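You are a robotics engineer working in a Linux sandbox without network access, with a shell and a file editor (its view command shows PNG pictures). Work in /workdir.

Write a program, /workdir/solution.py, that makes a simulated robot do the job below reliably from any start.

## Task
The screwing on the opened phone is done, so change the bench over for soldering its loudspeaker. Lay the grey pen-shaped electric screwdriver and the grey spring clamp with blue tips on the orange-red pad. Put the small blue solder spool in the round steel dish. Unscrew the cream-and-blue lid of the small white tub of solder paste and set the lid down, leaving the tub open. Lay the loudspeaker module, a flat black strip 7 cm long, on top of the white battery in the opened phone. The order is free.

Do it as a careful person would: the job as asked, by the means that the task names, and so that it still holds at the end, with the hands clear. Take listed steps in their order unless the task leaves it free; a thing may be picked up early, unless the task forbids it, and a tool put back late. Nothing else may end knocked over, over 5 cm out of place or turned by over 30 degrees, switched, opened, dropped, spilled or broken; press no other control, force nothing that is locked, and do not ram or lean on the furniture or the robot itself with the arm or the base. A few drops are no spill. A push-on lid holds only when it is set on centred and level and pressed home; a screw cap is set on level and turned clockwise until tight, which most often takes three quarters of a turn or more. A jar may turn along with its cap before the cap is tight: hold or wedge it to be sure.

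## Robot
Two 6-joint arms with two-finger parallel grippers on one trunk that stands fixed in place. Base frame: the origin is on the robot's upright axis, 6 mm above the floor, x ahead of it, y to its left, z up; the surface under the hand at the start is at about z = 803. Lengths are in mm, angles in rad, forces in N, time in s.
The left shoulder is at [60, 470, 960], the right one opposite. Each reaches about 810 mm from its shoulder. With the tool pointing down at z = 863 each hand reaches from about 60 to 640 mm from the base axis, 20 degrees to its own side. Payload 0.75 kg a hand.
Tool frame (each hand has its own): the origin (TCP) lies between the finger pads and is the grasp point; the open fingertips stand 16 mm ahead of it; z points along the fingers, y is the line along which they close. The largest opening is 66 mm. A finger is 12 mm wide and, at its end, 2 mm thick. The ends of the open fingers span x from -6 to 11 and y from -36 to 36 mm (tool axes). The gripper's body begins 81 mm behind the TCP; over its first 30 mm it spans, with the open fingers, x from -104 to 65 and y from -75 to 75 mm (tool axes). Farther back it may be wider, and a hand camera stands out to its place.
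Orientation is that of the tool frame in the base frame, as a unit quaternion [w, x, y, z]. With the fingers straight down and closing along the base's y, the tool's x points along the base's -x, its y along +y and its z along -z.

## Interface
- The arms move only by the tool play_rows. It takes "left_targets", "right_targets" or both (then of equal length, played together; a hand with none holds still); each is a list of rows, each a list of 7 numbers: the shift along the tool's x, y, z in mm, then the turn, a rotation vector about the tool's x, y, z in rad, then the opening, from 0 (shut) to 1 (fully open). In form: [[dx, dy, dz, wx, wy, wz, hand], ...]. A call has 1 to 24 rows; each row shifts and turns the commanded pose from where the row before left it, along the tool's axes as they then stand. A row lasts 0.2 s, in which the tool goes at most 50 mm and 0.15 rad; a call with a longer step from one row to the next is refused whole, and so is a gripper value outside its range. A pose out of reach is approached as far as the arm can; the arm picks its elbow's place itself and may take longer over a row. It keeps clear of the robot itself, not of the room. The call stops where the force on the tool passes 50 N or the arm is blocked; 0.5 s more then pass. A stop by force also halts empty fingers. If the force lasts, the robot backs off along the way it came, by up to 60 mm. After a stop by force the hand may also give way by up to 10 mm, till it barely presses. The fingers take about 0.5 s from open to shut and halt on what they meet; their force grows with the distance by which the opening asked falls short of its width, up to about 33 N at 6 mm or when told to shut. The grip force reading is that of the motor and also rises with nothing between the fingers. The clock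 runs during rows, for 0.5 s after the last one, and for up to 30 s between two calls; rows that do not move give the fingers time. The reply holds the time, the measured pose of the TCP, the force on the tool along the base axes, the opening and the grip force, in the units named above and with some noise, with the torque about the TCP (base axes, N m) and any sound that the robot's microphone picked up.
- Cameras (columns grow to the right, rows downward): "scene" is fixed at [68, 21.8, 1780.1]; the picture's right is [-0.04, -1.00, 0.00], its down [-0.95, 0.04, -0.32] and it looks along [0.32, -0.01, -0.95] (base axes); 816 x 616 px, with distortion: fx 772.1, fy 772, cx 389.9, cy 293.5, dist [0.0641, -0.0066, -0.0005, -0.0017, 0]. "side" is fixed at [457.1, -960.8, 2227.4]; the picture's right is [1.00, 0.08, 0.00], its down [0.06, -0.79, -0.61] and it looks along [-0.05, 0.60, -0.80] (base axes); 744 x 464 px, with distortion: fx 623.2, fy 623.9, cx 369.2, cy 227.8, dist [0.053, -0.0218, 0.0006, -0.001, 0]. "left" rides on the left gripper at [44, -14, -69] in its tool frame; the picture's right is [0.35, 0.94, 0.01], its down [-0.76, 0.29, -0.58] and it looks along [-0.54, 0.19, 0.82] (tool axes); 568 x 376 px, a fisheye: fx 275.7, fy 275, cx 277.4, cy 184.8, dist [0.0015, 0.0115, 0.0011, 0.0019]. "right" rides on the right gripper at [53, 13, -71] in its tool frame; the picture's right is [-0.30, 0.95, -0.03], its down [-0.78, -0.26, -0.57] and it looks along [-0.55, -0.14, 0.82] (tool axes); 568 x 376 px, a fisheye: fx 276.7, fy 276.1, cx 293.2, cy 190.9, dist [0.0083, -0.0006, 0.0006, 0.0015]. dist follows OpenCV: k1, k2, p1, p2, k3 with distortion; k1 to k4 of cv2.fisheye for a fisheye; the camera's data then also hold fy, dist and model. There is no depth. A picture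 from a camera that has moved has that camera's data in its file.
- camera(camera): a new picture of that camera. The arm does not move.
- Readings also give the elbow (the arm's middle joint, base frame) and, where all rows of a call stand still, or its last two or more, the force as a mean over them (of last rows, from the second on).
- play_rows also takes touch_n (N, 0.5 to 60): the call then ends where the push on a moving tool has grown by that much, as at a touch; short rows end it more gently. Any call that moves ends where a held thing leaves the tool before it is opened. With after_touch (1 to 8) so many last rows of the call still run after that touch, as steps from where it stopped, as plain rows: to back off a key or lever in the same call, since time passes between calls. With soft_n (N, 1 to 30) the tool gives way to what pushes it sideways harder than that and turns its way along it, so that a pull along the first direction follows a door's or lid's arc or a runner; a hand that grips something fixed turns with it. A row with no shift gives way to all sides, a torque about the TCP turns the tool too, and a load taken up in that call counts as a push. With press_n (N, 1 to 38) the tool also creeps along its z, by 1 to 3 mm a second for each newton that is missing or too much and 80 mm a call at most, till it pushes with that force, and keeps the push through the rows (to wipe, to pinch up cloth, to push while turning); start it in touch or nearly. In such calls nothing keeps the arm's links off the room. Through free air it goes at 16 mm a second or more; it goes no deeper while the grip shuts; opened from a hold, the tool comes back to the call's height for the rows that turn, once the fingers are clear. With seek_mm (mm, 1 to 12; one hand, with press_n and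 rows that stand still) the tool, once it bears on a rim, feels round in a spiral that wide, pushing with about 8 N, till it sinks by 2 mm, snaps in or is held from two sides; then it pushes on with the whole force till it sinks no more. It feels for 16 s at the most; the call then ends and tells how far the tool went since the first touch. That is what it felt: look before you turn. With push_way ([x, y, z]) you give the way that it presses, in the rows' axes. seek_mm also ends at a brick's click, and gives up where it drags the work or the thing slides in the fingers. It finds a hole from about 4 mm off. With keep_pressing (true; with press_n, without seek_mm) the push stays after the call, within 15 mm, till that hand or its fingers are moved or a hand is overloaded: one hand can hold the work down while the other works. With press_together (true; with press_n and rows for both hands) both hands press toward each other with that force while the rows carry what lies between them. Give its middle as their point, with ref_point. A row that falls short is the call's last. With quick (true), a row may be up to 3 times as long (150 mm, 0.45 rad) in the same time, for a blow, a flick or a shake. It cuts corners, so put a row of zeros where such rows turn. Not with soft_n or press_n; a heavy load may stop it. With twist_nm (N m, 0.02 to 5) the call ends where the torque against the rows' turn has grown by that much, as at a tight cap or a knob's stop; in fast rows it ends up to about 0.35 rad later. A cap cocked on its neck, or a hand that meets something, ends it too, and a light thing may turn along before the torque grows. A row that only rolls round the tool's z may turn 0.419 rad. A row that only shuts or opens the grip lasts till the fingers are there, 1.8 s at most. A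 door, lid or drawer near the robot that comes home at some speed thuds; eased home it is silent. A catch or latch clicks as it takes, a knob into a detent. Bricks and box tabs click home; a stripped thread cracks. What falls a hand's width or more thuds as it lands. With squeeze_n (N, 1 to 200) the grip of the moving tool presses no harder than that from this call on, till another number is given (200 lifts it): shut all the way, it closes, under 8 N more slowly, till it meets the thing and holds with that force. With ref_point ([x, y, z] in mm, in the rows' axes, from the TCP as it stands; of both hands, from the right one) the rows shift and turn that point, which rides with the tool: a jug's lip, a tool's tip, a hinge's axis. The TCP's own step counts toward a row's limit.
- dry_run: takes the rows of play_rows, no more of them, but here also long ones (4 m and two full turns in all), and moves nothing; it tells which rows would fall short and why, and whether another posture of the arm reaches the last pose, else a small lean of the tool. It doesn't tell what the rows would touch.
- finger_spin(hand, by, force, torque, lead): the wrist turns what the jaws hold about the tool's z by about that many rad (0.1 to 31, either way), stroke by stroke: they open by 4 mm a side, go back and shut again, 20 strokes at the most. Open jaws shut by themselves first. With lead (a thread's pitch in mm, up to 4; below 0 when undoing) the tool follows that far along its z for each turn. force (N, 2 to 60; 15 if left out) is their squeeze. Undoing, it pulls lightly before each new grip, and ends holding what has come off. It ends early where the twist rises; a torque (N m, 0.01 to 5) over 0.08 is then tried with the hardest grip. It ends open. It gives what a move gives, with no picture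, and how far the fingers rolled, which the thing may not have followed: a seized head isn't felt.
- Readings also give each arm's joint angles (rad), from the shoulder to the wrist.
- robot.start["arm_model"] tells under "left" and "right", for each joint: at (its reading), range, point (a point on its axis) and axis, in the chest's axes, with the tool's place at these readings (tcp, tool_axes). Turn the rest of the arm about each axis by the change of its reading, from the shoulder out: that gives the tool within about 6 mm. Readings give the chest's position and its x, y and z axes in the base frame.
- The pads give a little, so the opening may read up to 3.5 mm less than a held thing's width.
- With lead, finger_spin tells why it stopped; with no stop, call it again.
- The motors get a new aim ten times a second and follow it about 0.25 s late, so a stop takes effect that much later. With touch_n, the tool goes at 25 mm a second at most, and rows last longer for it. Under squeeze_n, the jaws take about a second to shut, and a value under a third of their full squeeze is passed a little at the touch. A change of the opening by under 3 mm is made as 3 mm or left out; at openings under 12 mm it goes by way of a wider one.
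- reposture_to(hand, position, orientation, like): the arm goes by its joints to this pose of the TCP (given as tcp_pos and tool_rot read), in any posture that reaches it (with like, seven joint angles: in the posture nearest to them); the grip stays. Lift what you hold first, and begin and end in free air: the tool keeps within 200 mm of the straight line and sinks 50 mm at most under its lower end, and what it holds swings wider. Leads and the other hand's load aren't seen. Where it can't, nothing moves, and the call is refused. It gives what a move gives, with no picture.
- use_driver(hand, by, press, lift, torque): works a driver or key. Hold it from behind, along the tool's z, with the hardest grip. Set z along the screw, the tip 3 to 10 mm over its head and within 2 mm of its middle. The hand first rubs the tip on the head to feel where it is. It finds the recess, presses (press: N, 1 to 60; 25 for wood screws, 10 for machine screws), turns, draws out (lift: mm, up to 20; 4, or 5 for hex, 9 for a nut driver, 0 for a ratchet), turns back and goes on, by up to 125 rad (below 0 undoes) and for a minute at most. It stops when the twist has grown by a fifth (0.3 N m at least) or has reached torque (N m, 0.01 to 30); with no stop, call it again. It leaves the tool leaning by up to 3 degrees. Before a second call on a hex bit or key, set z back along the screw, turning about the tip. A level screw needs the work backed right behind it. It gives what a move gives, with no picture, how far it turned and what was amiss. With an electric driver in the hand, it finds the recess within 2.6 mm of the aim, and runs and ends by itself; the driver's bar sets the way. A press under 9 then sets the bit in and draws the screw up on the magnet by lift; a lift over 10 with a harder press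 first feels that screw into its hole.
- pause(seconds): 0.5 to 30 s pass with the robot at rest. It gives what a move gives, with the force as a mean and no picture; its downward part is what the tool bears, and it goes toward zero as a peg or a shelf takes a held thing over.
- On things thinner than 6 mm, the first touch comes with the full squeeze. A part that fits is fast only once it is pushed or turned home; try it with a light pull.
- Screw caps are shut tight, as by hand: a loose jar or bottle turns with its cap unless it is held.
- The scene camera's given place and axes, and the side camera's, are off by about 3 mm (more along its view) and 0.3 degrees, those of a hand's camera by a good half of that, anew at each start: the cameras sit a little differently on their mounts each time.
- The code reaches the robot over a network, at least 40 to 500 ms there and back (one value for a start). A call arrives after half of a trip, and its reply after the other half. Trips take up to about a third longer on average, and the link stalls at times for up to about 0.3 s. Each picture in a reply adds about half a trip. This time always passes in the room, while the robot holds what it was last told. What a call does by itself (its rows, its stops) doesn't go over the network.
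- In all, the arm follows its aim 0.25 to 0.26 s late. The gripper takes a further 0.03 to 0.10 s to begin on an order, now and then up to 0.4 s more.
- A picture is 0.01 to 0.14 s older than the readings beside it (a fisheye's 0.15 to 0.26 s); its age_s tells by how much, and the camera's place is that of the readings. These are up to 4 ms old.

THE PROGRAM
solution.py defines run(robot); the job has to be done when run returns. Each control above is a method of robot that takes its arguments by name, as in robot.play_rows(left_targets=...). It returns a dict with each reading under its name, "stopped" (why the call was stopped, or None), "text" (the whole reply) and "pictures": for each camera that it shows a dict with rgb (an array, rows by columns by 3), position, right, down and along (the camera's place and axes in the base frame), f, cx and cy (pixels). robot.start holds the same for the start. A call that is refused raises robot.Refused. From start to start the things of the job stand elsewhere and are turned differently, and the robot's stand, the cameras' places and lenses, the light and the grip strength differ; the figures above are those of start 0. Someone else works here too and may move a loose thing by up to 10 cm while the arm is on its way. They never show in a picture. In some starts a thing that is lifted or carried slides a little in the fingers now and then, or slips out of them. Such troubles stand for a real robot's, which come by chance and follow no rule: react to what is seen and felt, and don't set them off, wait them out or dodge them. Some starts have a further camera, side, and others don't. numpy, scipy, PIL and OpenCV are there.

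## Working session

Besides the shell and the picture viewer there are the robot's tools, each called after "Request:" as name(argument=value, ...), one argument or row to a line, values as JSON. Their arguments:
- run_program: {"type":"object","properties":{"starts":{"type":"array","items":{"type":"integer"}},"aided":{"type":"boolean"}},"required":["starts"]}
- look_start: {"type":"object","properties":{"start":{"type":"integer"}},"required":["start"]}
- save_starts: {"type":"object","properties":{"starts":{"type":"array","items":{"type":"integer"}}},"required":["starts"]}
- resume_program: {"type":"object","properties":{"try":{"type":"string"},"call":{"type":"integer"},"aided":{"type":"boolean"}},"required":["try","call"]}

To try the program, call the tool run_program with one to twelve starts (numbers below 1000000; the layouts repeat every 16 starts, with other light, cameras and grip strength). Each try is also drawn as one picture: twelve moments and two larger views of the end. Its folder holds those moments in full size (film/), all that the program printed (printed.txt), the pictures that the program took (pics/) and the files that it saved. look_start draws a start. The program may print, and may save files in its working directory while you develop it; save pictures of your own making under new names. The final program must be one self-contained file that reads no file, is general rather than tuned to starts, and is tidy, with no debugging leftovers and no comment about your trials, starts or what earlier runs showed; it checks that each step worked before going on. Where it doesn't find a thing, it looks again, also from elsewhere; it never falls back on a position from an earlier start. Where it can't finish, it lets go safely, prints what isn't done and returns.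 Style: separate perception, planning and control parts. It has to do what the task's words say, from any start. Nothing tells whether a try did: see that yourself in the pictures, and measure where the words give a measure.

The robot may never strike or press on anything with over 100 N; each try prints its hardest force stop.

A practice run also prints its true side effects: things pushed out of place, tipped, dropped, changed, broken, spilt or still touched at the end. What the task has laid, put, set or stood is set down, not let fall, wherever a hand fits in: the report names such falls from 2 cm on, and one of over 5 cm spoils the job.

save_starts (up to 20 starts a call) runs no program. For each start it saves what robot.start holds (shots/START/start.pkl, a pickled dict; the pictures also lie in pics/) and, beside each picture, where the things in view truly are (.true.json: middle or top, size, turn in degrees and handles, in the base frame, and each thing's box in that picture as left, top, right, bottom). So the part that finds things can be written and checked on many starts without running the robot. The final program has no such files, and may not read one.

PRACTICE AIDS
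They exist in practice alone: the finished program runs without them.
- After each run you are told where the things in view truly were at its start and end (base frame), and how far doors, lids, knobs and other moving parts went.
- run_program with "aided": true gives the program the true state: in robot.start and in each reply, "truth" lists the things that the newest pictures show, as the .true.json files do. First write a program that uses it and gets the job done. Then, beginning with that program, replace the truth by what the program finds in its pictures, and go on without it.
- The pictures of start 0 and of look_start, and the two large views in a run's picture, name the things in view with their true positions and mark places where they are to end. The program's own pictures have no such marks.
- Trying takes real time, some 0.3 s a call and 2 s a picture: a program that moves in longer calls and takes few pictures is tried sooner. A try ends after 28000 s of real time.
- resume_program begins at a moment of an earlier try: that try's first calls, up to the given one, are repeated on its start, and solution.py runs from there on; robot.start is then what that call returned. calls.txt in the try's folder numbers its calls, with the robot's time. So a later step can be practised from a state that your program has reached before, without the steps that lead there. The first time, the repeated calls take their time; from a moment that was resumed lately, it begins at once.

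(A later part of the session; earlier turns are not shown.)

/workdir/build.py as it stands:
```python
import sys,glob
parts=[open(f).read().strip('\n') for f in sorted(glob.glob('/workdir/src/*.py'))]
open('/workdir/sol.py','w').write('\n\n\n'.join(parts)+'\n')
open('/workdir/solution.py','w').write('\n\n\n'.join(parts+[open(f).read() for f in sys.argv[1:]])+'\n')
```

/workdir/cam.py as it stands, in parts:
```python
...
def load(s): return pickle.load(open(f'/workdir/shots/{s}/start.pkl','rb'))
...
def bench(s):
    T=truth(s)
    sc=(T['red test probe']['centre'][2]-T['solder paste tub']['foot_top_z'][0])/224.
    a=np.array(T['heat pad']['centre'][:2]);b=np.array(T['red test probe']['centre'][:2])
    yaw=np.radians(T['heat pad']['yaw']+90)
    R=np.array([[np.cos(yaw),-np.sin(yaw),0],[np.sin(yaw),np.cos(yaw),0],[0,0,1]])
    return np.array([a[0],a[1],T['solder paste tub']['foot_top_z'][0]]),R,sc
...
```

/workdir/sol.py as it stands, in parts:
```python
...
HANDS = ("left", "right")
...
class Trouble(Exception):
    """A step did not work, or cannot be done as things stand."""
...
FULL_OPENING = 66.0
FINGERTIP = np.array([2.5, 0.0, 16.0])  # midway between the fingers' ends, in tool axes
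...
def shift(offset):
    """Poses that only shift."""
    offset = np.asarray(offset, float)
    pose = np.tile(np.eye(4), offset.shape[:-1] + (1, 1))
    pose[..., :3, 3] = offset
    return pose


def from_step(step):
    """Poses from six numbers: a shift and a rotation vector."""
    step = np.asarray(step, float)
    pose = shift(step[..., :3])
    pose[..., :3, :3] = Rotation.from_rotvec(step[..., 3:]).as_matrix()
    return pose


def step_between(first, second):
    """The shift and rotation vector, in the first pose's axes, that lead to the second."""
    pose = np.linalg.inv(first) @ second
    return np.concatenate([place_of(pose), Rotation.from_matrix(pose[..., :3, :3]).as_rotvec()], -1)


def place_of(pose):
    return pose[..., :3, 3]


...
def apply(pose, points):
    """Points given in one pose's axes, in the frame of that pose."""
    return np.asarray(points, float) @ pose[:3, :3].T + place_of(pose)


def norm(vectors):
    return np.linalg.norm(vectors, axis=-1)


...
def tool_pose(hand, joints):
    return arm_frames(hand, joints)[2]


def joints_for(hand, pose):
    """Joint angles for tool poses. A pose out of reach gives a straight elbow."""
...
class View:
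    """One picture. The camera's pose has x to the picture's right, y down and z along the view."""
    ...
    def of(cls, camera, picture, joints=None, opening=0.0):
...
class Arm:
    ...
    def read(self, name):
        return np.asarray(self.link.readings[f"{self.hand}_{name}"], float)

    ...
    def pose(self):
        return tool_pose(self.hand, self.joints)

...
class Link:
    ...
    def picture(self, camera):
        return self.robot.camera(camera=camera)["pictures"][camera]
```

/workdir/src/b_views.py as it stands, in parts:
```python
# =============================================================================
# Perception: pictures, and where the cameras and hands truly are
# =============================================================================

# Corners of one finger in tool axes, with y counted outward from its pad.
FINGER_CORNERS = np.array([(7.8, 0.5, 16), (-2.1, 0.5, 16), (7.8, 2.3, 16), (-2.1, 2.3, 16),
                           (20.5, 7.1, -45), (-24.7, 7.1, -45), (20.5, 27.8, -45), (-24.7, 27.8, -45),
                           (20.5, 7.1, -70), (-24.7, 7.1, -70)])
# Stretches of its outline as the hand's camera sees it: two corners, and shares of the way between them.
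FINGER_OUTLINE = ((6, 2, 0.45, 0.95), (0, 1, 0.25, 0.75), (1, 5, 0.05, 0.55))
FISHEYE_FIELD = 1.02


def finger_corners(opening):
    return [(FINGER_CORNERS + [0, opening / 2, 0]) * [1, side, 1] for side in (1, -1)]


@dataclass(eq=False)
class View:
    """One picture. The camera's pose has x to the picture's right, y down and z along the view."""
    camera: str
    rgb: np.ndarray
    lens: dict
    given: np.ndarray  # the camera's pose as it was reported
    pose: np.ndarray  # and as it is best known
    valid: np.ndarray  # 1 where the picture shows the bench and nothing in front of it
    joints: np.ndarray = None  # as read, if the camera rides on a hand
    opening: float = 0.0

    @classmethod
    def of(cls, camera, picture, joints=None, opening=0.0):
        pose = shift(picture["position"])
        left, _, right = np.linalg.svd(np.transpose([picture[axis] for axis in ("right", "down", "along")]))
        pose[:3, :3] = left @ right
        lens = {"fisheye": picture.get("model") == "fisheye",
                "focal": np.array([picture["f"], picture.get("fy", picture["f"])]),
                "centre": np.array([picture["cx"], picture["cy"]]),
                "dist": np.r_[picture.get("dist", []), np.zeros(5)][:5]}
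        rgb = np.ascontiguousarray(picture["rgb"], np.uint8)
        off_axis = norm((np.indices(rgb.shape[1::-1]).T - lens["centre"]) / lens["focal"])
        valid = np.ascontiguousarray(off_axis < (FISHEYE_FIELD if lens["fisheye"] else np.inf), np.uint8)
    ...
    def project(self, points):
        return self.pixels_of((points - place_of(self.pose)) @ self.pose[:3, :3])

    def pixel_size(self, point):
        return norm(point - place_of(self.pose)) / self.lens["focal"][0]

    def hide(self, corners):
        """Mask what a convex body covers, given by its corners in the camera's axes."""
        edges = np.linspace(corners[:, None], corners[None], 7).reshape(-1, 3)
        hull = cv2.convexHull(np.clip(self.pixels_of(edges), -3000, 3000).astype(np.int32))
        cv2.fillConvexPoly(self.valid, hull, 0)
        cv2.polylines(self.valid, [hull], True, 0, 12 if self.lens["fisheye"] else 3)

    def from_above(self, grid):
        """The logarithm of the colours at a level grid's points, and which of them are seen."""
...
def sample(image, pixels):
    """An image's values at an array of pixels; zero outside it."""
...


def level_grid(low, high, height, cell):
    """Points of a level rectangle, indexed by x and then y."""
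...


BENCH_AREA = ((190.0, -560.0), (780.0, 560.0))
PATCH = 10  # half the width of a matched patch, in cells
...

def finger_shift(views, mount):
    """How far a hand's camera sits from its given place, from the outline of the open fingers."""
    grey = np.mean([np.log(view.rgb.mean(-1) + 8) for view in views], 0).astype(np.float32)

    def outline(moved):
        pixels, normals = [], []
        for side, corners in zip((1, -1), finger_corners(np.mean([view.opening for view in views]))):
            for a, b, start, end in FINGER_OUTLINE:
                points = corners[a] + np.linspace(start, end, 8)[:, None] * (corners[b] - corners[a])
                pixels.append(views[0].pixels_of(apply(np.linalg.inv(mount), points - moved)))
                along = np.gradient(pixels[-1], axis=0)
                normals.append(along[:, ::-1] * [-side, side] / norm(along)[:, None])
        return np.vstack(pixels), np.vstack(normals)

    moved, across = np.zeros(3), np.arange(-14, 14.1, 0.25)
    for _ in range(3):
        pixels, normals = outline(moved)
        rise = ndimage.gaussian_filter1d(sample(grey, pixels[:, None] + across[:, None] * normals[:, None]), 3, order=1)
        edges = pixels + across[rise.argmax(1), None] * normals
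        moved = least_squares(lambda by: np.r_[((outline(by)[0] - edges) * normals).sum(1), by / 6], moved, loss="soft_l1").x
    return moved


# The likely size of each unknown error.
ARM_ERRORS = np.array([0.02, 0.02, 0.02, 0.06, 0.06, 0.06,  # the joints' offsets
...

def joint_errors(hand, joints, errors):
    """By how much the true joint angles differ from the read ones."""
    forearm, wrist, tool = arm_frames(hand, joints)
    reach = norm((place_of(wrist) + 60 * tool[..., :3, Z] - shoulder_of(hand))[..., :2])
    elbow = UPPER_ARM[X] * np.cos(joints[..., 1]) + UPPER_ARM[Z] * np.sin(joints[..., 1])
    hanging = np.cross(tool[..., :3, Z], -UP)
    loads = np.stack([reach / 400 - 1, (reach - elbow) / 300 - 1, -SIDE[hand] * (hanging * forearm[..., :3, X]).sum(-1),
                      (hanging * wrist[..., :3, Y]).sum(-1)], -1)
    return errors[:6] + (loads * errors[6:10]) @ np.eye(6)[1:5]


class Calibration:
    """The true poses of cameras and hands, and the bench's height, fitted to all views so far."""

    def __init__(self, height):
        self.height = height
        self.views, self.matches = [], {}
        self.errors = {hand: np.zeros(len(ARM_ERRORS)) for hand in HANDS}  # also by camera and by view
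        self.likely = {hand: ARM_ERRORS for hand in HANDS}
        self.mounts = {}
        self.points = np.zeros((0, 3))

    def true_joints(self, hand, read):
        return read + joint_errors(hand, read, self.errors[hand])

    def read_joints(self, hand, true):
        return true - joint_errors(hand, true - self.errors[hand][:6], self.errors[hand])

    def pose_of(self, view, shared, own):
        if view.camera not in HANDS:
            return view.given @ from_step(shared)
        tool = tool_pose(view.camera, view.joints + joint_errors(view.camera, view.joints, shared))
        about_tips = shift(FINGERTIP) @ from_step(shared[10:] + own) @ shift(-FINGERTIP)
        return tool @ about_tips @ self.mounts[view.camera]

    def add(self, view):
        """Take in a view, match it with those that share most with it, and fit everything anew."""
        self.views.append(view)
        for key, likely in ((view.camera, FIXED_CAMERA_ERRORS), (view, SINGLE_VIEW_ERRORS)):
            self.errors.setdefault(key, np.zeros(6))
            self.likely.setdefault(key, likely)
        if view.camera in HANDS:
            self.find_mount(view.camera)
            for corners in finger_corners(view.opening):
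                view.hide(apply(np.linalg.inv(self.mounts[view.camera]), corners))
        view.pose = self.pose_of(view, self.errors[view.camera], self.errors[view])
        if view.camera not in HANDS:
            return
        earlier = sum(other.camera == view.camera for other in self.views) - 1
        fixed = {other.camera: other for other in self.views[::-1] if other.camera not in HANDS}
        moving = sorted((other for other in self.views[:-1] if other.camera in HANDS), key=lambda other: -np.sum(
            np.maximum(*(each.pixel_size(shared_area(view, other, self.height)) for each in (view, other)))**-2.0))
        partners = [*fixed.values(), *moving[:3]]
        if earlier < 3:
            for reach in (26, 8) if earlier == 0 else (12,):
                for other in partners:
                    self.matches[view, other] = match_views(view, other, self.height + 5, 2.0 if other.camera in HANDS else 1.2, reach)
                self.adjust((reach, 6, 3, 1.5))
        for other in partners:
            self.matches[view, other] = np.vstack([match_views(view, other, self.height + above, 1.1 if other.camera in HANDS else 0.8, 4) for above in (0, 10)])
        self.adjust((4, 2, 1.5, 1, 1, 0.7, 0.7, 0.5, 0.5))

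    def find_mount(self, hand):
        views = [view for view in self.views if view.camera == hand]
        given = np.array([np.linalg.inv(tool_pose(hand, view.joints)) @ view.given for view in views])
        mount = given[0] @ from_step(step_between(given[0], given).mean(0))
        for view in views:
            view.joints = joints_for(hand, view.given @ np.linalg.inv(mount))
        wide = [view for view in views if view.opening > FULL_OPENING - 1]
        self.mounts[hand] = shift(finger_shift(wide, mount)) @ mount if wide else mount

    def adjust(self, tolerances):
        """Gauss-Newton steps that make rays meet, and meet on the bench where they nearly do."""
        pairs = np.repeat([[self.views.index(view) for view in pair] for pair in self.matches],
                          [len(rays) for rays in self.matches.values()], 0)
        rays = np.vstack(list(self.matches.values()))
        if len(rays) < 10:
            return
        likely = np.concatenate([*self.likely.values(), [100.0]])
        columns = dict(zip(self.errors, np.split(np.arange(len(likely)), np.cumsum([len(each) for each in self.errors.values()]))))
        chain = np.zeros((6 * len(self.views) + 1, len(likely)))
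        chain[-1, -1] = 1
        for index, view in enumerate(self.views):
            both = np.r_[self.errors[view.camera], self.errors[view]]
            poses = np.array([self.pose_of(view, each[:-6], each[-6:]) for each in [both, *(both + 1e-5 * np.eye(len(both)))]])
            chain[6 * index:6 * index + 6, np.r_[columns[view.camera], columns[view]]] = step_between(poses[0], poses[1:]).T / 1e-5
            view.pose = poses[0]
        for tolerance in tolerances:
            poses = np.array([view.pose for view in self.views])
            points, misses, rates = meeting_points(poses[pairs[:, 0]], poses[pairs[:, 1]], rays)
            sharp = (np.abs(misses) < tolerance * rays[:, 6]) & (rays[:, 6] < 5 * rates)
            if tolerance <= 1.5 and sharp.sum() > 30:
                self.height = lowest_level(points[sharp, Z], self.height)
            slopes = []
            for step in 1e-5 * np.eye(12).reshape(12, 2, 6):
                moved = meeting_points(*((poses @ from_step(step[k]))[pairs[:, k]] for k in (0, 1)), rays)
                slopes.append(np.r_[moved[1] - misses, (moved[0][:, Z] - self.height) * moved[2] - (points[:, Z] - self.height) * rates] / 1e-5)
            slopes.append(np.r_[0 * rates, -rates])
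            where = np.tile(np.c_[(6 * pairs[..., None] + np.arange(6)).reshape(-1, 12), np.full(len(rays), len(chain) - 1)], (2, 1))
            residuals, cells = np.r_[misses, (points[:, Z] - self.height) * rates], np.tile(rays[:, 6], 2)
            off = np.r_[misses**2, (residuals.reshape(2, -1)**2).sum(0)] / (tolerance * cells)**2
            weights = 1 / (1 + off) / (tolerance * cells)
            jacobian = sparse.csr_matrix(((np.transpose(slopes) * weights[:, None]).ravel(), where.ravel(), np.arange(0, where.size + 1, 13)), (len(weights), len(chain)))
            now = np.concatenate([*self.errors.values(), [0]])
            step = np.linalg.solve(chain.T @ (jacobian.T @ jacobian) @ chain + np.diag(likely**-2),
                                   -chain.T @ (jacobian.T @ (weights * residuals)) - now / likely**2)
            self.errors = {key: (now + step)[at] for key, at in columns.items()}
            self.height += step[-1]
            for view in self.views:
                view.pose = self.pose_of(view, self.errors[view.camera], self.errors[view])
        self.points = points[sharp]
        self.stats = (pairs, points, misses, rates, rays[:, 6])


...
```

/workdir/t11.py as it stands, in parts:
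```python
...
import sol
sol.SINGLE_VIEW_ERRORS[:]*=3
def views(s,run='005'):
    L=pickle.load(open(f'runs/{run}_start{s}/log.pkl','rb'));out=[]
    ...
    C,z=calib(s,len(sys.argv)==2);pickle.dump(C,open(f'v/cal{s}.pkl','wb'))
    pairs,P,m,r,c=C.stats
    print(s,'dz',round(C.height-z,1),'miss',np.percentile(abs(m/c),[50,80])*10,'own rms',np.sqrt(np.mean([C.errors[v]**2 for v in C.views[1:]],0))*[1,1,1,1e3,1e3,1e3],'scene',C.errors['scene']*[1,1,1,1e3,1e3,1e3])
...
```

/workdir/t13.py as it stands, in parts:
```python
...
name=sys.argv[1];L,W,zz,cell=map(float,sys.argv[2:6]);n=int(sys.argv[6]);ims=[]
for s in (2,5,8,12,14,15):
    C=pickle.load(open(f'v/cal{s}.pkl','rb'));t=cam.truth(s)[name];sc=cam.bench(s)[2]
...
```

```bash
cd /workdir && python3 - <<'E'
s=open('src/b_views.py').read()
i=s.index('BENCH_AREA =')
head=s[:i].rstrip()+'\n'
fs=s[s.index('def finger_shift'):s.index('# The likely size')]
je=s[s.index('def joint_errors'):s.index('class Calibration')]
open('src/b_views.py','w').write(head.replace("pictures, and where the cameras and hands truly are","pictures and their geometry"))
open('src/c_calibration.py','w').write('''# =============================================================================
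# Perception: where the cameras and hands truly are, from landmarks on the bench
# =============================================================================

BENCH_AREA = ((190.0, -560.0), (780.0, 560.0))
PATCH = 10  # half the width of a landmark's patch, in cells
# The likely size of each unknown error.
ARM_ERRORS = np.array([0.015, 0.015, 0.015, 0.05, 0.05, 0.05,  # the joints' offsets
                       0.01, 0.01, 0.01, 0.01,  # their sag under the arm's weight
                       0.4, 0.4, 0.4, 0.003, 0.003, 0.003])  # the camera's mount
FIXED_CAMERA_ERRORS = np.array([2.5, 2.5, 5, 0.004, 0.004, 0.004])
SINGLE_VIEW_ERRORS = np.array([0.4, 0.4, 0.4, 0.002, 0.002, 0.002])


def well_seen(view, points):
    """Which points a view shows from not too flat an angle."""
    rays = place_of(view.pose) - points
    return (sample(view.valid, view.project(points)) > 0) & (rays[..., Z] > 0.55 * norm(rays))


def landmarks_of(view, height):
    """Points of a level, spread evenly over a view's picture."""
    grid = level_grid(*BENCH_AREA, height, 3.0)
    points = grid[well_seen(view, grid)]
    squares = view.project(points) / 14
    order = np.argsort(norm(squares - np.round(squares)))
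    return points[order][np.unique(np.round(squares[order]), axis=0, return_index=True)[1]]


def texture(view, grid):
    """The fine detail of a view from above, and where a whole patch of it is seen."""
    colours, seen = view.from_above(grid)
    seen = seen.astype(np.float32)
    mean = blurred(colours * seen[..., None], 3.5) / (blurred(seen, 3.5)[..., None] + 1e-6)
    return blurred((colours - mean) * seen[..., None], 0.8), cv2.blur(seen, (2 * PATCH + 1,) * 2) > 0.9


def match_patch(patch, window):
    """A patch's offset from a window's middle and how unsure that is, in cells; or None."""
    fit = cv2.matchTemplate(window, patch, cv2.TM_CCORR_NORMED)
    a, b = np.unravel_index(fit.argmax(), fit.shape)
    if fit[a, b] < 0.62 or min(a, b) == 0 or max(a, b) == len(fit) - 1:
        return None
    top = fit[a - 1:a + 2, b - 1:b + 2].astype(float)
    skew = (top[0, 0] + top[2, 2] - top[0, 2] - top[2, 0]) / 4
    bend = -np.array([[top[:, 1] @ [1, -2, 1], skew], [skew, top[1] @ [1, -2, 1]]])
    sharpness = np.linalg.eigvalsh(bend)[0]
    if sharpness < 0.035:
        return None
    peak = [a, b] + np.linalg.solve(bend, [top[2, 1] - top[0, 1], top[1, 2] - top[1, 0]]) / 2
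    return peak - len(fit) // 2, 0.1 + 0.3 * np.sqrt(abs(1 - top[1, 1]) / sharpness)


def match_views(view, other, landmarks, height, coarseness, reach):
    """Find a view's landmarks in another, within reach cells of where a level puts them.

    A row holds the landmark's number, its ray in each camera's axes, the doubt in mm and the contrast.
    """
    rays = landmarks - place_of(view.pose)
    points = landmarks + rays * (height - landmarks[:, Z:]) / rays[:, Z:]
    shared = np.flatnonzero(well_seen(other, points))
    if len(shared) < 12:
        return np.zeros((0, 9))
    area, border = points[shared], PATCH + reach + 1
    cell = np.percentile(np.maximum(view.pixel_size(area), other.pixel_size(area)), 40)
    cell *= coarseness * (1.1 if other.camera in HANDS else 0.7)
    grid = level_grid(area.min(0) - (border + 2) * cell, area.max(0) + (border + 2) * cell, height, cell)
    (one, one_whole), (two, two_whole) = texture(view, grid), texture(other, grid)
    rows = []
    for number, (i, j) in zip(shared, np.round((area - grid[0, 0])[:, :2] / cell).astype(int)):
        patch = one[i - PATCH:i + PATCH + 1, j - PATCH:j + PATCH + 1]
        found = one_whole[i, j] and two_whole[i, j] and match_patch(
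            patch, two[i - border:i + border + 1, j - border:j + border + 1])
        if found:
            one_whole[i - 5:i + 6, j - 5:j + 6] = False
            rows.append([number, *points[number], *(points[number] + cell * np.r_[found[0], 0]),
                         cell * found[1], patch.std()])
    rows = np.reshape(rows, (-1, 9))
    rows[:, 1:4] = apply(np.linalg.inv(view.pose), rows[:, 1:4])
    rows[:, 4:7] = apply(np.linalg.inv(other.pose), rows[:, 4:7])
    return rows


def level_hits(poses, rays, heights):
    """Where rays, each from its camera pose, come to a height."""
    ways = np.einsum("nij,nj->ni", poses[:, :3, :3], rays)
    return (place_of(poses) + ways * ((heights - poses[:, Z, 3]) / ways[:, Z])[:, None])[:, :2]


def lowest_level(heights, guess):
    """The lowest height at which many points lie."""
    levels = guess + np.arange(-40, 40, 0.1)
    crowd = np.exp(-0.5 * (heights - levels[:, None])**2).sum(1)
    return levels[np.argmax((crowd >= 0.4 * crowd.max()) & (crowd == ndimage.maximum_filter1d(crowd, 61)))]


'''+fs+je+'''class Calibration:
    """The true poses of cameras and hands, and the bench's height, fitted to all views so far."""

    def __init__(self, height):
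        self.height = height
        self.views, self.mounts = [], {}
        self.matches = {}  # by pair of views
        self.landmarks = {}  # by view
        self.likely = {hand: ARM_ERRORS for hand in HANDS}  # by camera and by view, as are the errors
        self.errors = {hand: 0 * ARM_ERRORS for hand in HANDS}

    def true_joints(self, hand, read):
        return read + joint_errors(hand, read, self.errors[hand])

    def read_joints(self, hand, true):
        return true - joint_errors(hand, true - self.errors[hand][:6], self.errors[hand])

    def pose_of(self, view, shared, own):
        if view.camera not in HANDS:
            return view.given @ from_step(shared)
        tool = tool_pose(view.camera, view.joints + joint_errors(view.camera, view.joints, shared))
        return tool @ shift(FINGERTIP) @ from_step(shared[10:] + own) @ shift(-FINGERTIP) @ self.mounts[view.camera]

    def enter(self, view):
        """Give a view its pose, as far as that is known without looking at it."""
        self.views.append(view)
        for key, likely in ((view.camera, FIXED_CAMERA_ERRORS), (view, SINGLE_VIEW_ERRORS)):
            self.likely.setdefault(key, likely)
            self.errors.setdefault(key, 0 * likely)
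        if view.camera in HANDS:
            self.find_mount(view.camera)
            for corners in finger_corners(view.opening):
                view.hide(apply(np.linalg.inv(self.mounts[view.camera]), corners))
        view.pose = self.pose_of(view, self.errors[view.camera], self.errors[view])

    def find_mount(self, hand):
        views = [view for view in self.views if view.camera == hand]
        given = np.array([np.linalg.inv(tool_pose(hand, view.joints)) @ view.given for view in views])
        mount = given[0] @ from_step(step_between(given[0], given).mean(0))
        for view in views:
            view.joints = joints_for(hand, view.given @ np.linalg.inv(mount))
        wide = [view for view in views if view.opening > FULL_OPENING - 1]
        self.mounts[hand] = shift(finger_shift(wide, mount)) @ mount if wide else mount

    def add(self, view):
        """Take in a view, match it with those that share most with it, and fit everything anew."""
        self.enter(view)
        landmarks = landmarks_of(view, self.height + 5)
        if view.camera not in HANDS or len(landmarks) < 12:
            return
        fixed = {other.camera: other for other in self.views[::-1] if other.camera not in HANDS}
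        moving = sorted((other for other in self.views[:-1] if other.camera in HANDS), key=lambda other: -np.sum(
            well_seen(other, landmarks) * np.minimum(view.pixel_size(landmarks) / other.pixel_size(landmarks), 1)))
        earlier = sum(other.camera == view.camera for other in moving)
        for coarseness, reach in ((2, 26), (2, 10), (1, 5))[(earlier > 0) + (earlier > 2):]:
            landmarks = self.landmarks[view] = landmarks_of(view, self.height + 5)
            for other in [*fixed.values(), *moving[:4]]:
                rows = np.vstack([match_views(view, other, landmarks, self.height + above, coarseness, reach)
                                  for above in ((0, 11) if coarseness == 1 else (5,))])
                rows = rows[np.argsort(rows[:, 7])]
                self.matches[view, other] = rows[np.unique(rows[:, 0], return_index=True)[1]]
            self.adjust([coarseness * reach, reach, 3, 2, 1.5, 1.5, 1.5, 1.5])

    def pose_slopes(self):
        """How each view's pose changes with each of the errors."""
        sizes = [len(errors) for errors in self.errors.values()]
        columns = dict(zip(self.errors, np.split(np.arange(sum(sizes)), np.cumsum(sizes))))
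        slopes = np.zeros((len(self.views), 6, sum(sizes)))
        for slope, view in zip(slopes, self.views):
            errors = np.r_[self.errors[view.camera], self.errors[view]]
            poses = np.array([self.pose_of(view, each[:-6], each[-6:])
                              for each in [errors, *(errors + 1e-5 * np.eye(len(errors)))]])
            slope[:, np.r_[columns[view.camera], columns[view]]] = step_between(poses[0], poses[1:]).T / 1e-5
            view.pose = poses[0]
        return np.vstack(slopes), columns

    def adjust(self, tolerances):
        """Bundle adjustment: Gauss-Newton steps in the errors and in the landmarks' heights."""
        firsts = dict(zip(self.landmarks, np.cumsum([0, *map(len, self.landmarks.values())])))
        heights = np.concatenate([landmarks[:, Z] for landmarks in self.landmarks.values()])
        marks = np.concatenate([firsts[view] + rows[:, 0] for (view, _), rows in self.matches.items()]).astype(int)
        pairs = np.repeat([[self.views.index(view) for view in pair] for pair in self.matches],
                          [len(rows) for rows in self.matches.values()], 0)
        rows = np.vstack(list(self.matches.values()))
        if len(rows) < 10:
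            return
        plain = np.bincount(marks, rows[:, 8] < 0.06, len(heights)) > 0
        likely = np.concatenate(list(self.likely.values()))
        chain, columns = self.pose_slopes()
        size = len(chain)
        where = np.repeat(np.c_[(6 * pairs[..., None] + np.arange(6)).reshape(-1, 12), size + marks], 2, 0)

        def gaps(step):
            poses = np.array([view.pose for view in self.views])
            return (level_hits((poses @ from_step(step[:6]))[pairs[:, 0]], rows[:, 1:4], heights[marks] + step[12])
                    - level_hits((poses @ from_step(step[6:12]))[pairs[:, 1]], rows[:, 4:7], heights[marks] + step[12]))

        for tolerance in tolerances:
            gap = gaps(np.zeros(13))
            weights = 1 / (1 + (norm(gap) / rows[:, 7] / (2 * tolerance))**2) / (rows[:, 7] * tolerance)
            slopes = np.stack([gaps(step) - gap for step in 1e-5 * np.eye(13)], -1) / 1e-5 * weights[:, None, None]
            jacobian = sparse.csr_matrix((slopes.ravel(), where.ravel(), np.arange(0, where.size + 1, 13)),
                                         (gap.size, size + len(heights)))
            normal, pull = jacobian.T @ jacobian, -jacobian.T @ (gap * weights[:, None]).ravel()
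            sureness = normal.diagonal()[size:]
            bare = plain & (sureness * tolerance**2 > 1)
            level = np.full(len(heights), (15.0 * len(self.landmarks))**-2)
            if tolerance < 2 and bare.sum() > 40:
                self.height = lowest_level(heights[bare], self.height)
                level += bare * np.clip(1 - ((heights - self.height) / 3)**2, 0, 1)**2
            sureness, lift = sureness + level, pull[size:] - level * (heights - self.height)
            link = normal[:size, size:]
            reduced = (normal[:size, :size] - link @ sparse.diags(1 / sureness) @ link.T).toarray()
            errors = np.concatenate(list(self.errors.values()))
            step = np.linalg.solve(chain.T @ reduced @ chain + np.diag(likely**-2),
                                   chain.T @ (pull[:size] - link @ (lift / sureness)) - errors / likely**2)
            heights += (lift - link.T @ (chain @ step)) / sureness
            self.errors = {key: (errors + step)[at] for key, at in columns.items()}
            for view in self.views:
                view.pose = self.pose_of(view, self.errors[view.camera], self.errors[view])
        for view, landmarks in self.landmarks.items():
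            landmarks[:, Z] = heights[firsts[view]:][:len(landmarks)]
        self.stats = (pairs, norm(gap) / rows[:, 7], heights, bare, sureness)
''')
E
for s in 1 3 4 7 9 10; do ln -sfn 006_start$s runs/005_start$s; done
python3 - <<'E'
s=open('/workdir/t11.py').read()
s=s.replace("sol.SINGLE_VIEW_ERRORS[:]*=3\n","")
s=s[:s.index("    pairs,P,m")]+'''    pairs,m,H,bare,su=C.stats
    print(s,'dz',round(C.height-z,1),'miss',np.percentile(m,[50,80]),'own rms',np.sqrt(np.mean([C.errors[v]**2 for v in C.views[1:]],0))*[1,1,1,1e3,1e3,1e3],'scene',C.errors['scene']*[1,1,1,1e3,1e3,1e3])
    for h in HANDS: print('  ',C.errors[h]*([1e3]*10+[1]*3+[1e3]*3))
    P=np.vstack(list(C.landmarks.values()));y=cam.bench(s)[0][1]
    print('  ',*[np.histogram(H[bare&k]-C.height,np.arange(-3.5,16))[0] for k in (P[:,1]>y,P[:,1]<y)])
'''
open('/workdir/t11.py','w').write(s)
E
python3 build.py; python3 t11.py 1;  python3 t11.py 3 4 7 9 10
```

```text
Traceback (most recent call last):
  File "/workdir/t11.py", line 25, in <module>
    C,z=calib(s,len(sys.argv)==2);pickle.dump(C,open(f'v/cal{s}.pkl','wb'))
        ~~~~~^^^^^^^^^^^^^^^^^^^^
  File "/workdir/t11.py", line 20, in calib
    t=time.time();C.add(v)
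                  ~~~~~^^^
  File "/workdir/sol.py", line 423, in add
    rows = np.vstack([match_views(view, other, landmarks, self.height + above, coarseness, reach)
                      ~~~~~~~~~~~^^^^^^^^^^^^^^^^^^^^^^^^^^^^^^^^^^^^^^^^^^^^^^^^^^^^^^^^^^^^^^^^
  File "/workdir/sol.py", line 303, in match_views
    (one, one_whole), (two, two_whole) = texture(view, grid), texture(other, grid)
                                         ~~~~~~~^^^^^^^^^^^^
  File "/workdir/sol.py", line 269, in texture
    mean = blurred(colours * seen[..., None], 3.5) / (blurred(seen, 3.5)[..., None] + 1e-6)
           ^^^^^^^
NameError: name 'blurred' is not defined
Traceback (most recent call last):
  File "/workdir/t11.py", line 25, in <module>
    C,z=calib(s,len(sys.argv)==2);pickle.dump(C,open(f'v/cal{s}.pkl','wb'))
        ~~~~~^^^^^^^^^^^^^^^^^^^^
  File "/workdir/t11.py", line 20, in calib
    t=time.time();C.add(v)
                  ~~~~~^^^
  File "/workdir/sol.py", line 423, in add
    rows = np.vstack([match_views(view, other, landmarks, self.height + above, coarseness, reach)
                      ~~~~~~~~~~~^^^^^^^^^^^^^^^^^^^^^^^^^^^^^^^^^^^^^^^^^^^^^^^^^^^^^^^^^^^^^^^^
  File "/workdir/sol.py", line 303, in match_views
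    (one, one_whole), (two, two_whole) = texture(view, grid), texture(other, grid)
                                         ~~~~~~~^^^^^^^^^^^^
  File "/workdir/sol.py", line 269, in texture
    mean = blurred(colours * seen[..., None], 3.5) / (blurred(seen, 3.5)[..., None] + 1e-6)
           ^^^^^^^
NameError: name 'blurred' is not defined
```

```bash
cd /workdir && cat > ed.py <<'E'
def rep(f,*pairs):
    import glob
    f=glob.glob(f'/workdir/src/{f}_*.py')[0] if len(f)==1 else '/workdir/'+f
    s=open(f).read()
    for a,b in zip(pairs[::2],pairs[1::2]):
        assert s.count(a)==1,(s.count(a),a)
        s=s.replace(a,b)
    open(f,'w').write(s)
E
python3 - <<'E'
from ed import rep
rep('b','def sample(','def blurred(image, width):\n    return cv2.GaussianBlur(image.astype(np.float32), (0, 0), width)\n\n\ndef sample(','cv2.GaussianBlur(self.rgb.astype(np.float32), (0, 0), blur)','blurred(self.rgb, blur)')
E
export OMP_NUM_THREADS=1; python3 build.py; python3 t11.py 1;  python3 t11.py 3 4 7 9 10
```

```text
r [158] 8.0 [ -3.    2.4   4.   27.5 -22.7 -36.9   0.3  -0.    0.    0. ] 1.5
l [174, 24] 8.0 [ -7.3  -2.3   4.   22.4 -15.6 -15.1  -0.   -0.   -0.    0. ] 1.7
l [135, 34, 16] 8.0 [ -7.9  -3.8   3.8  24.  -12.6 -15.   -0.9   0.1   0.   -0. ] 1.4
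l [151, 119, 34, 14] 2.0 [ -7.7  -3.    1.9  27.6 -12.6 -16.4   0.6   4.8  -0.1  -0.5] 1.6
l [110, 128, 92, 14, 4] -0.3 [ -8.9   2.6   0.7  27.8 -18.7 -17.6  -3.7   4.2  -0.3  -0.9] 1.3
l [106, 96, 99, 37, 9] 0.6 [ -6.1   4.1  -4.6  26.9 -14.1 -13.9  -3.4   5.2  -0.9  -3.5] 1.2
l [102, 135, 111, 114, 52] 1.4 [ -5.4   1.9  -3.7  27.4 -12.6 -13.5  -2.    4.8   0.5  -4. ] 1.5
r [131, 63, 12, 3, 0] 2.3 [ -8.5  -4.2  -1.9  20.8 -20.1 -47.9   3.5   1.4   0.5   0. ] 1.5
r [102, 90, 92, 0, 0] 2.3 [ -8.9  -3.6  -1.9  21.7 -18.4 -48.5   0.2  -4.5   0.2   0.9] 1.6
r [106, 78, 49, 27, 6] 2.7 [ -8.8  -6.8   0.3  22.  -18.4 -49.    2.9  -1.5  -0.1   0.4] 1.6
r [127, 93, 58, 66, 24] 3.0 [ -8.9  -8.3   1.4  22.6 -18.9 -49.5   3.8  -0.6  -0.1   0.4] 1.5
r [55, 64, 30, 18, 14] 3.0 [ -7.   -9.5   4.   21.4 -21.6 -46.7   2.1   3.6   1.   -5.4] 0.9
1 dz 3.0 miss [0.5 1.2] own rms [0.2 0.2 0.2 0.8 0.8 0.4] scene [-1.5  0.1  2.5  2.7 -0.4 -3.3]
   [ -8.9  -1.1  -5.3  28.1 -10.4 -15.   -1.2   3.9   0.2  -3.5  -0.2   0.3   0.1  -1.1   0.9   0. ]
   [ -7.   -9.5   4.   21.4 -21.6 -46.7   2.1   3.6   1.   -5.4  -0.4   0.2  -0.1   1.4  -4.2  -0.2]
   [  0   0   0 323   6   1   3   1   0   0   0   2  27   4   2   2   1   1   1] [ 0  0  0 22  3  0  1  0  0  0  0  0  0  1  0  0  0  0  1]
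3 dz 4.1 miss [0.5 1.1] own rms [0.2 0.3 0.2 0.8 0.7 0.7] scene [ -1.2   1.2   2.8   4.4  -3.  -10.5]
   [ -2.9  -1.2  -4.9  -9.3  14.8 -70.2   2.1   1.3   2.   -2.2  -0.3   0.4  -0.3   3.3   2.8   0.2]
   [-19.2  -7.2  -4.5  79.8 -11.2 -10.4   0.9   8.   -0.1  -7.1  -0.3   0.2   0.1  -0.4   1.   -0.1]
   [  0   0   3 376  14   2   4   1   0   0   0   0  25  12   1   1   0   0   0] [ 0  0  2 62  1  0  0  0  1  1  1  0  0  1  0  0  0  0  0]
4 dz 0.0 miss [0.5 1.1] own rms [0.2 0.1 0.1 0.7 0.9 0.8] scene [-0.6  3.8 -3.7  0.2  1.2 -8.2]
   [ -3.8  12.5 -12.9  -2.1  46.   -0.8  -5.5   1.5   0.5  -2.4  -0.4   0.1  -0.   -0.   -2.   -0. ]
   [ 15.6   4.7  -1.6 -40.1  19.4  24.6  -0.3   3.4   0.2  -4.3   0.1   0.1   0.1  -0.9   1.    0.1]
   [  0   0   0 350  14   0   1   0   0   0   0   1  29  21   4   3   1   0   3] [ 0  0  1 44  0  1  1  1  0  0  0  0  0  0  0  0  0  0  8]
7 dz 0.6 miss [0.6 1.2] own rms [0.2 0.1 0.1 0.5 0.8 0.4] scene [ 2.6 -2.9  5.4  1.8  5.8  2. ]
   [-12.4  -0.2  -2.3  59.3 -25.9 -43.1   0.4   2.6  -0.   -3.6  -0.2   0.3  -0.    1.2  -0.9   0.1]
   [  3.    3.6   1.  -30.2  -0.8   5.2  -3.    4.2   0.5  -4.4  -0.2  -0.1  -0.    3.4  -1.1   0. ]
   [  0   0   1 230   3   1   4   1   0   0   0  12  15  11   6   2   1   6  10] [ 0  0  1 53  5  1  0  0  0  0  1  0  0  1  0  1  0 36 20]
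9 dz 1.9 miss [0.6 1.1] own rms [0.2 0.3 0.2 0.9 1.  0.8] scene [  2.2  -1.2   4.3  -4.9  -1.1 -13.3]
   [-24.5   2.6  -4.9  46.2  42.6  19.6  -1.9   2.1  -0.2  -3.9  -0.4   0.3  -0.1   2.1  -3.   -0.1]
   [ 13.2  -4.7  12.  -14.4 -40.2 -33.6   7.3  -3.    3.1   0.5   0.    0.4  -0.2   0.6  -0.8  -0.2]
   [  0   0   2 307   6   0   2   0   0   0   0  13  19   7   4   1   1   5   1] [ 0  0  3 45  1  0  1  1  0  0  0  0  1  0  0  0 10 22  6]
10 dz 4.2 miss [0.6 1.2] own rms [0.3 0.3 0.1 1.1 0.9 0.9] scene [ 4.1  0.4 -1.5  1.9 -6.8 -7.6]
   [-21.6   3.  -13.2  44.3  54.6 -29.1  -2.2   5.3   2.1  -2.   -0.7   0.3  -0.2   3.6  -0.3   0.1]
   [ 23.2  -5.    3.6 -42.4 -12.6  18.    4.6  -0.1  -0.2   3.1  -0.3   0.2  -0.2   3.   -1.5   0. ]
   [  0   0   1 268  22   1   1   0   0   0   0   2  33  10   5   2   2   0   1] [ 0  0  1 28  1  0  0  0  0  0  0  0  1  0  0  2  0  1 20]
```

```bash
cd /workdir && python3 - <<'E'
s=open('src/c_calibration.py').read()
i=s.index('    def pose_slopes')
s=s[:i]+'''    def place_views(self, errors):
        """Take all errors from one vector, and set the views' poses by them."""
        self.errors = dict(zip(self.errors, np.split(errors, np.cumsum([*map(len, self.errors.values())]))))
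        for view in self.views:
            view.pose = self.pose_of(view, self.errors[view.camera], self.errors[view])

    def pose_slopes(self):
        """How each view's pose changes with each of the errors."""
        rows = []
        for view in self.views:
            errors = np.r_[self.errors[view.camera], self.errors[view]]
            poses = np.array([self.pose_of(view, each[:-6], each[-6:]) for each in errors + TINY * np.eye(len(errors))])
            slopes = step_between(view.pose, poses).T / TINY
            blocks = {view.camera: slopes[:, :-6], view: slopes[:, -6:]}
            rows.append([blocks.get(key, np.zeros((6, len(each)))) for key, each in self.errors.items()])
        return np.block(rows)

    def adjust(self, tolerances):
        """Bundle adjustment: Gauss-Newton steps in the errors, the bench's height and the landmarks' heights."""
        bundle = Bundle(self.views, self.landmarks, self.matches)
        if len(bundle.rows) < 10:
            return
        likely, errors = np.concatenate([*self.likely.values(), [30]]), np.concatenate([*self.errors.values()])
        self.place_views(errors)
        chain = sparse.block_diag([self.pose_slopes(), [[1]]]).toarray()
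        size = len(chain)
        over_bench = sparse.hstack([sparse.csr_matrix((len(bundle.heights), size - 1)),
                                    -np.ones((len(bundle.heights), 1)), sparse.eye(len(bundle.heights))])
        for tolerance in tolerances:
            normal, pull = bundle.equations(tolerance)
            bare = bundle.plain & (normal.diagonal()[size:] * tolerance**2 > 1)
            weights = np.full(len(bare), (15.0 * len(self.landmarks))**-2)
            if tolerance < 2 and bare.sum() > 40:
                self.height = lowest_level(bundle.heights[bare], self.height)
                weights += 3 * bare * np.clip(1 - ((bundle.heights - self.height) / 2.5)**2, 0, 1)**2
            normal = (normal + over_bench.T @ sparse.diags(weights) @ over_bench).tocsr()
            pull -= over_bench.T @ (weights * (bundle.heights - self.height))
            link, inverse = normal[:size, size:], sparse.diags(1 / normal.diagonal()[size:])
            reduced = (normal[:size, :size] - link @ inverse @ link.T).toarray()
            step = np.linalg.solve(chain.T @ reduced @ chain + np.diag(likely**-2),
                                   chain.T @ (pull[:size] - link @ inverse @ pull[size:]) - np.r_[errors, 0] / likely**2)
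            bundle.heights += inverse @ (pull[size:] - link.T @ (chain @ step))
            self.height, errors = self.height + step[-1], errors + step[:-1]
            self.place_views(errors)
        for view, landmarks in self.landmarks.items():
            landmarks[:, Z] = bundle.heights[bundle.firsts[view]:][:len(landmarks)]
        self.agreeing = np.bincount(bundle.pairs[:, 0], norm(bundle.gaps()) < 2 * bundle.doubts, len(self.views))
'''
s=s.replace('class Calibration:','''class Bundle:
    """All sightings of landmarks as flat arrays. Each has two rays, which should meet at its height."""

    def __init__(self, views, landmarks, matches):
        self.views = views
        self.firsts = dict(zip(landmarks, np.cumsum([0, *map(len, landmarks.values())])))
        self.heights = np.concatenate([points[:, Z] for points in landmarks.values()])
        self.rows = np.vstack([*matches.values()])
        self.marks = np.concatenate([self.firsts[pair[0]] + rows[:, 0] for pair, rows in matches.items()]).astype(int)
        self.pairs = np.repeat([[*map(views.index, pair)] for pair in matches], [*map(len, matches.values())], 0)
        self.doubts = self.rows[:, 7]
        self.plain = np.bincount(self.marks, self.rows[:, 8] < 0.06, len(self.heights)) > 0

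    def gaps(self, step=np.zeros(13)):
        """How far the rays lie apart, after a step in both cameras' poses and in the height."""
        poses, heights = np.array([view.pose for view in self.views]), self.heights[self.marks] + step[12]
        return (level_hits((poses @ from_step(step[:6]))[self.pairs[:, 0]], self.rows[:, 1:4], heights)
                - level_hits((poses @ from_step(step[6:12]))[self.pairs[:, 1]], self.rows[:, 4:7], heights))

    def equations(self, tolerance):
        """Normal equations in the views' poses, the bench's height and the landmarks' heights."""
        gaps, allowed = self.gaps(), tolerance * self.doubts[:, None]
        weights = 1 / (1 + (norm(gaps)[:, None] / allowed / 2)**2) / allowed
        slopes = np.stack([(self.gaps(step) - gaps) * weights / TINY for step in TINY * np.eye(13)], -1)
        size = 6 * len(self.views) + 1
        columns = np.repeat(np.c_[(6 * self.pairs[..., None] + np.arange(6)).reshape(-1, 12), size + self.marks], 2, 0)
        jacobian = sparse.csr_matrix((slopes.ravel(), columns.ravel(), np.arange(0, columns.size + 1, 13)),
                                     (gaps.size, size + len(self.heights)))
        return jacobian.T @ jacobian, -jacobian.T @ (gaps * weights).ravel()


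class Calibration:''')
s=s.replace('PATCH = 10','TINY = 1e-5  # the step for numerical slopes\nPATCH = 10')
s=s.replace('''        self.errors = {hand: 0 * ARM_ERRORS for hand in HANDS}
''','''        self.errors = {hand: 0 * ARM_ERRORS for hand in HANDS}
        self.agreeing = np.zeros(0)  # by view, how many of its sightings fit
''')
s+='''

def rough_height(fixed, moving):
    """The level at which the hands' views agree best with a fixed view."""
    def agreement(view, height):
        rows = match_views(view, fixed, landmarks_of(view, height), height, 2, 26)
        if len(rows) < 5:
            return 0, 0
        fit, inliers = cv2.estimateAffinePartial2D(*(apply(each.pose, rays)[:, :2].astype(np.float32) for each, rays in (
            (view, rows[:, 1:4]), (fixed, rows[:, 4:7]))), ransacReprojThreshold=6)
        near, far = view.pose[Z, 3] - height, fixed.pose[Z, 3] - height
        ratio = norm(fit[:, 0])
        return inliers.sum(), height + (1 - ratio) / (1 / near - ratio / far)

    votes = np.array([agreement(view, height) for view in moving for height in range(680, 860, 30)])
    if votes[:, 0].max() < 12:
        raise Trouble("the hands' cameras and the scene camera show nothing in common")
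    return np.average(votes[:, 1], weights=votes[:, 0]**2)
'''
open('src/c_calibration.py','w').write(s)
s=open('/workdir/t11.py').read()
s=s.replace("    pairs,m,H,bare,su=C.stats\n","").replace("'miss',np.percentile(m,[50,80])","C.agreeing.astype(int)")
s=s[:s.index("    for h in HANDS: print")]
open('/workdir/t11.py','w').write(s)
E
export OMP_NUM_THREADS=1; python3 build.py; (python3 t11.py 1 3 4 7 9 10 2 5 8 12 14 15 > v/a.txt &  python3 - <<'E'
from sol import *
import cam
out=[]
for s in range(20):
    d=cam.load(s);C=Calibration(0);V={}
    for c in('scene','left','right'):
        V[c]=View.of(c,d['pictures'][c],*((np.delete(d[c+'_joint angles'],2),66) if c in HANDS else ()));C.enter(V[c])
    out.append(round(rough_height(V['scene'],[V['left'],V['right']])-cam.bench(s)[0][2]))
print(out)
E
wait); cat v/a.txt
```

```text
[9, 12, 10, 10, 13, 8, 12, 5, 7, 9, 11, 7, 13, 5, 5, 19, 6, 8, 10, 0]
1 dz 2.9 [  0 138 176 167 259 321 327 484 191 230 237 321 175] own rms [0.2 0.2 0.2 0.9 0.8 0.5] scene [-1.9 -0.3  2.7  2.1 -0.1 -3.5]
3 dz 3.6 [  0 220 191 185 377 401 295 500 239 315 287 443 338] own rms [0.2 0.3 0.2 0.8 0.7 0.8] scene [ -1.4   1.3   3.5   4.2  -2.9 -10.9]
4 dz 0.1 [  0 148 179 293 422 457 336 469 267 239 286 419 296] own rms [0.2 0.2 0.1 0.8 0.9 0.7] scene [-0.2  3.8 -3.9  0.2  0.8 -8. ]
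7 dz 0.1 [  0 132 124 129 207 347 362 467 263 303 346 419 228] own rms [0.2 0.2 0.1 0.6 0.9 0.4] scene [ 2.2 -3.6  6.1  1.   6.5  2.5]
9 dz 0.7 [  0 164 205 251 365 404 355 367 253 274 282 419 151] own rms [0.2 0.3 0.2 0.9 1.  0.8] scene [  2.   -1.3   5.1  -5.1  -1.  -13.3]
10 dz 3.3 [  0 190 235 268 288 325 426 232 307 244 267 350 267] own rms [0.3 0.3 0.1 1.2 1.  1.1] scene [ 4.6  0.4 -0.9  1.6 -7.  -7.7]
2 dz 2.4 [  0 215 238 204 346 360 364 469 256 276 352 456 239] own rms [0.4 0.6 0.3 1.2 1.2 2.8] scene [-4.1  2.4  9.2  1.2  4.1  3.6]
5 dz 0.6 [  0 108 117 216 284 324 261 114 265 252 361 427 253] own rms [ 1.1  2.   0.8  2.7  1.6 11.1] scene [-1.5 -2.1 -6.1 -1.9 -7.  -5.6]
8 dz 0.3 [  0 141  72  97 196 309 185 390 256 245 339 340 232] own rms [0.2 0.2 0.1 0.5 0.8 1.2] scene [-0.8 -0.1  0.6 -0.5  3.6  3.8]
12 dz 0.7 [  0 197 149 209 394 427 309 480 209 276 309 446 236] own rms [0.5 0.8 0.5 1.8 1.2 8.8] scene [-1.2  4.7 -3.6 -2.1  4.6 -2.6]
14 dz 0.4 [  0 141 151 160 268 381 336 305 292 250 322 357 246] own rms [0.3 0.3 0.2 1.3 0.8 1.4] scene [-1.4 -0.3  3.7  1.2 -3.4 -4.9]
15 dz 2.0 [  0 172 188 170 279 360 357 459 218 293 340 451 325] own rms [0.3 0.7 0.5 1.1 1.1 3.8] scene [-1.5  3.4 -0.5  0.6  2.6  8.9]
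```

```bash
cd /workdir; sed -i 's/for s in (2,5,8,12,14,15)/for s in (1,3,4,7,9,10)/' t13.py && python3 t13.py "loudspeaker module" 50 25 3.5 .25 2 4 && mv v/h.jpg v/h1.jpg && python3 t13.py "spring clamp" 50 25 11 .25 2 4 && mv v/h.jpg v/h2.jpg && python3 t13.py "phone battery" 100 50 10 .375 1 3 && python3 -c "
import cv2,numpy as np
cv2.imwrite('v/h.jpg',np.vstack([cv2.imread(f'v/{n}.jpg')[:,:1600] for n in('h1','h2','h')]))"
```

```text
1 0.964 [72.6 19.7  4.1] 0 [0.  4.1]
3 1.004 [72.7 19.9  4. ] 0 [0. 4.]
4 0.991 [72.6 20.2  4. ] 0 [0. 3.]
7 0.884 [72.4 20.4  3.4] 0 [0.  3.4]
9 0.893 [72.8 20.2  3.4] 0 [0.  3.4]
10 0.996 [72.3 20.1  4. ] 0 [0. 4.]
1 0.964 [80.9 20.7 11.4] 0 [ 0.  11.4]
3 1.004 [80.6 20.9 11.9] 0 [ 0.  11.9]
4 0.991 [82.7 21.2 12.1] 0 [ 0.  12.1]
7 0.884 [82.6 21.5 12.4] 0 [ 0.  11.3]
9 0.893 [80.6 20.2 12.3] 0 [ 0.  12.3]
10 0.996 [94.4 24.1 14.1] 0 [ 0.  14.1]
1 0.964 [84.  71.6  4.1] 0 [ 5.2 10.4]
3 1.004 [83.6 70.7  5. ] 0 [ 6. 10.]
4 0.991 [83.7 71.6  5. ] 0 [5.  9.1]
7 0.884 [83.7 71.3  4.5] 0 [4.5 9.1]
9 0.893 [84.  71.7  4.5] 0 [ 5.6 10.1]
10 0.996 [83.4 71.3  5. ] 0 [ 6. 10.]
```

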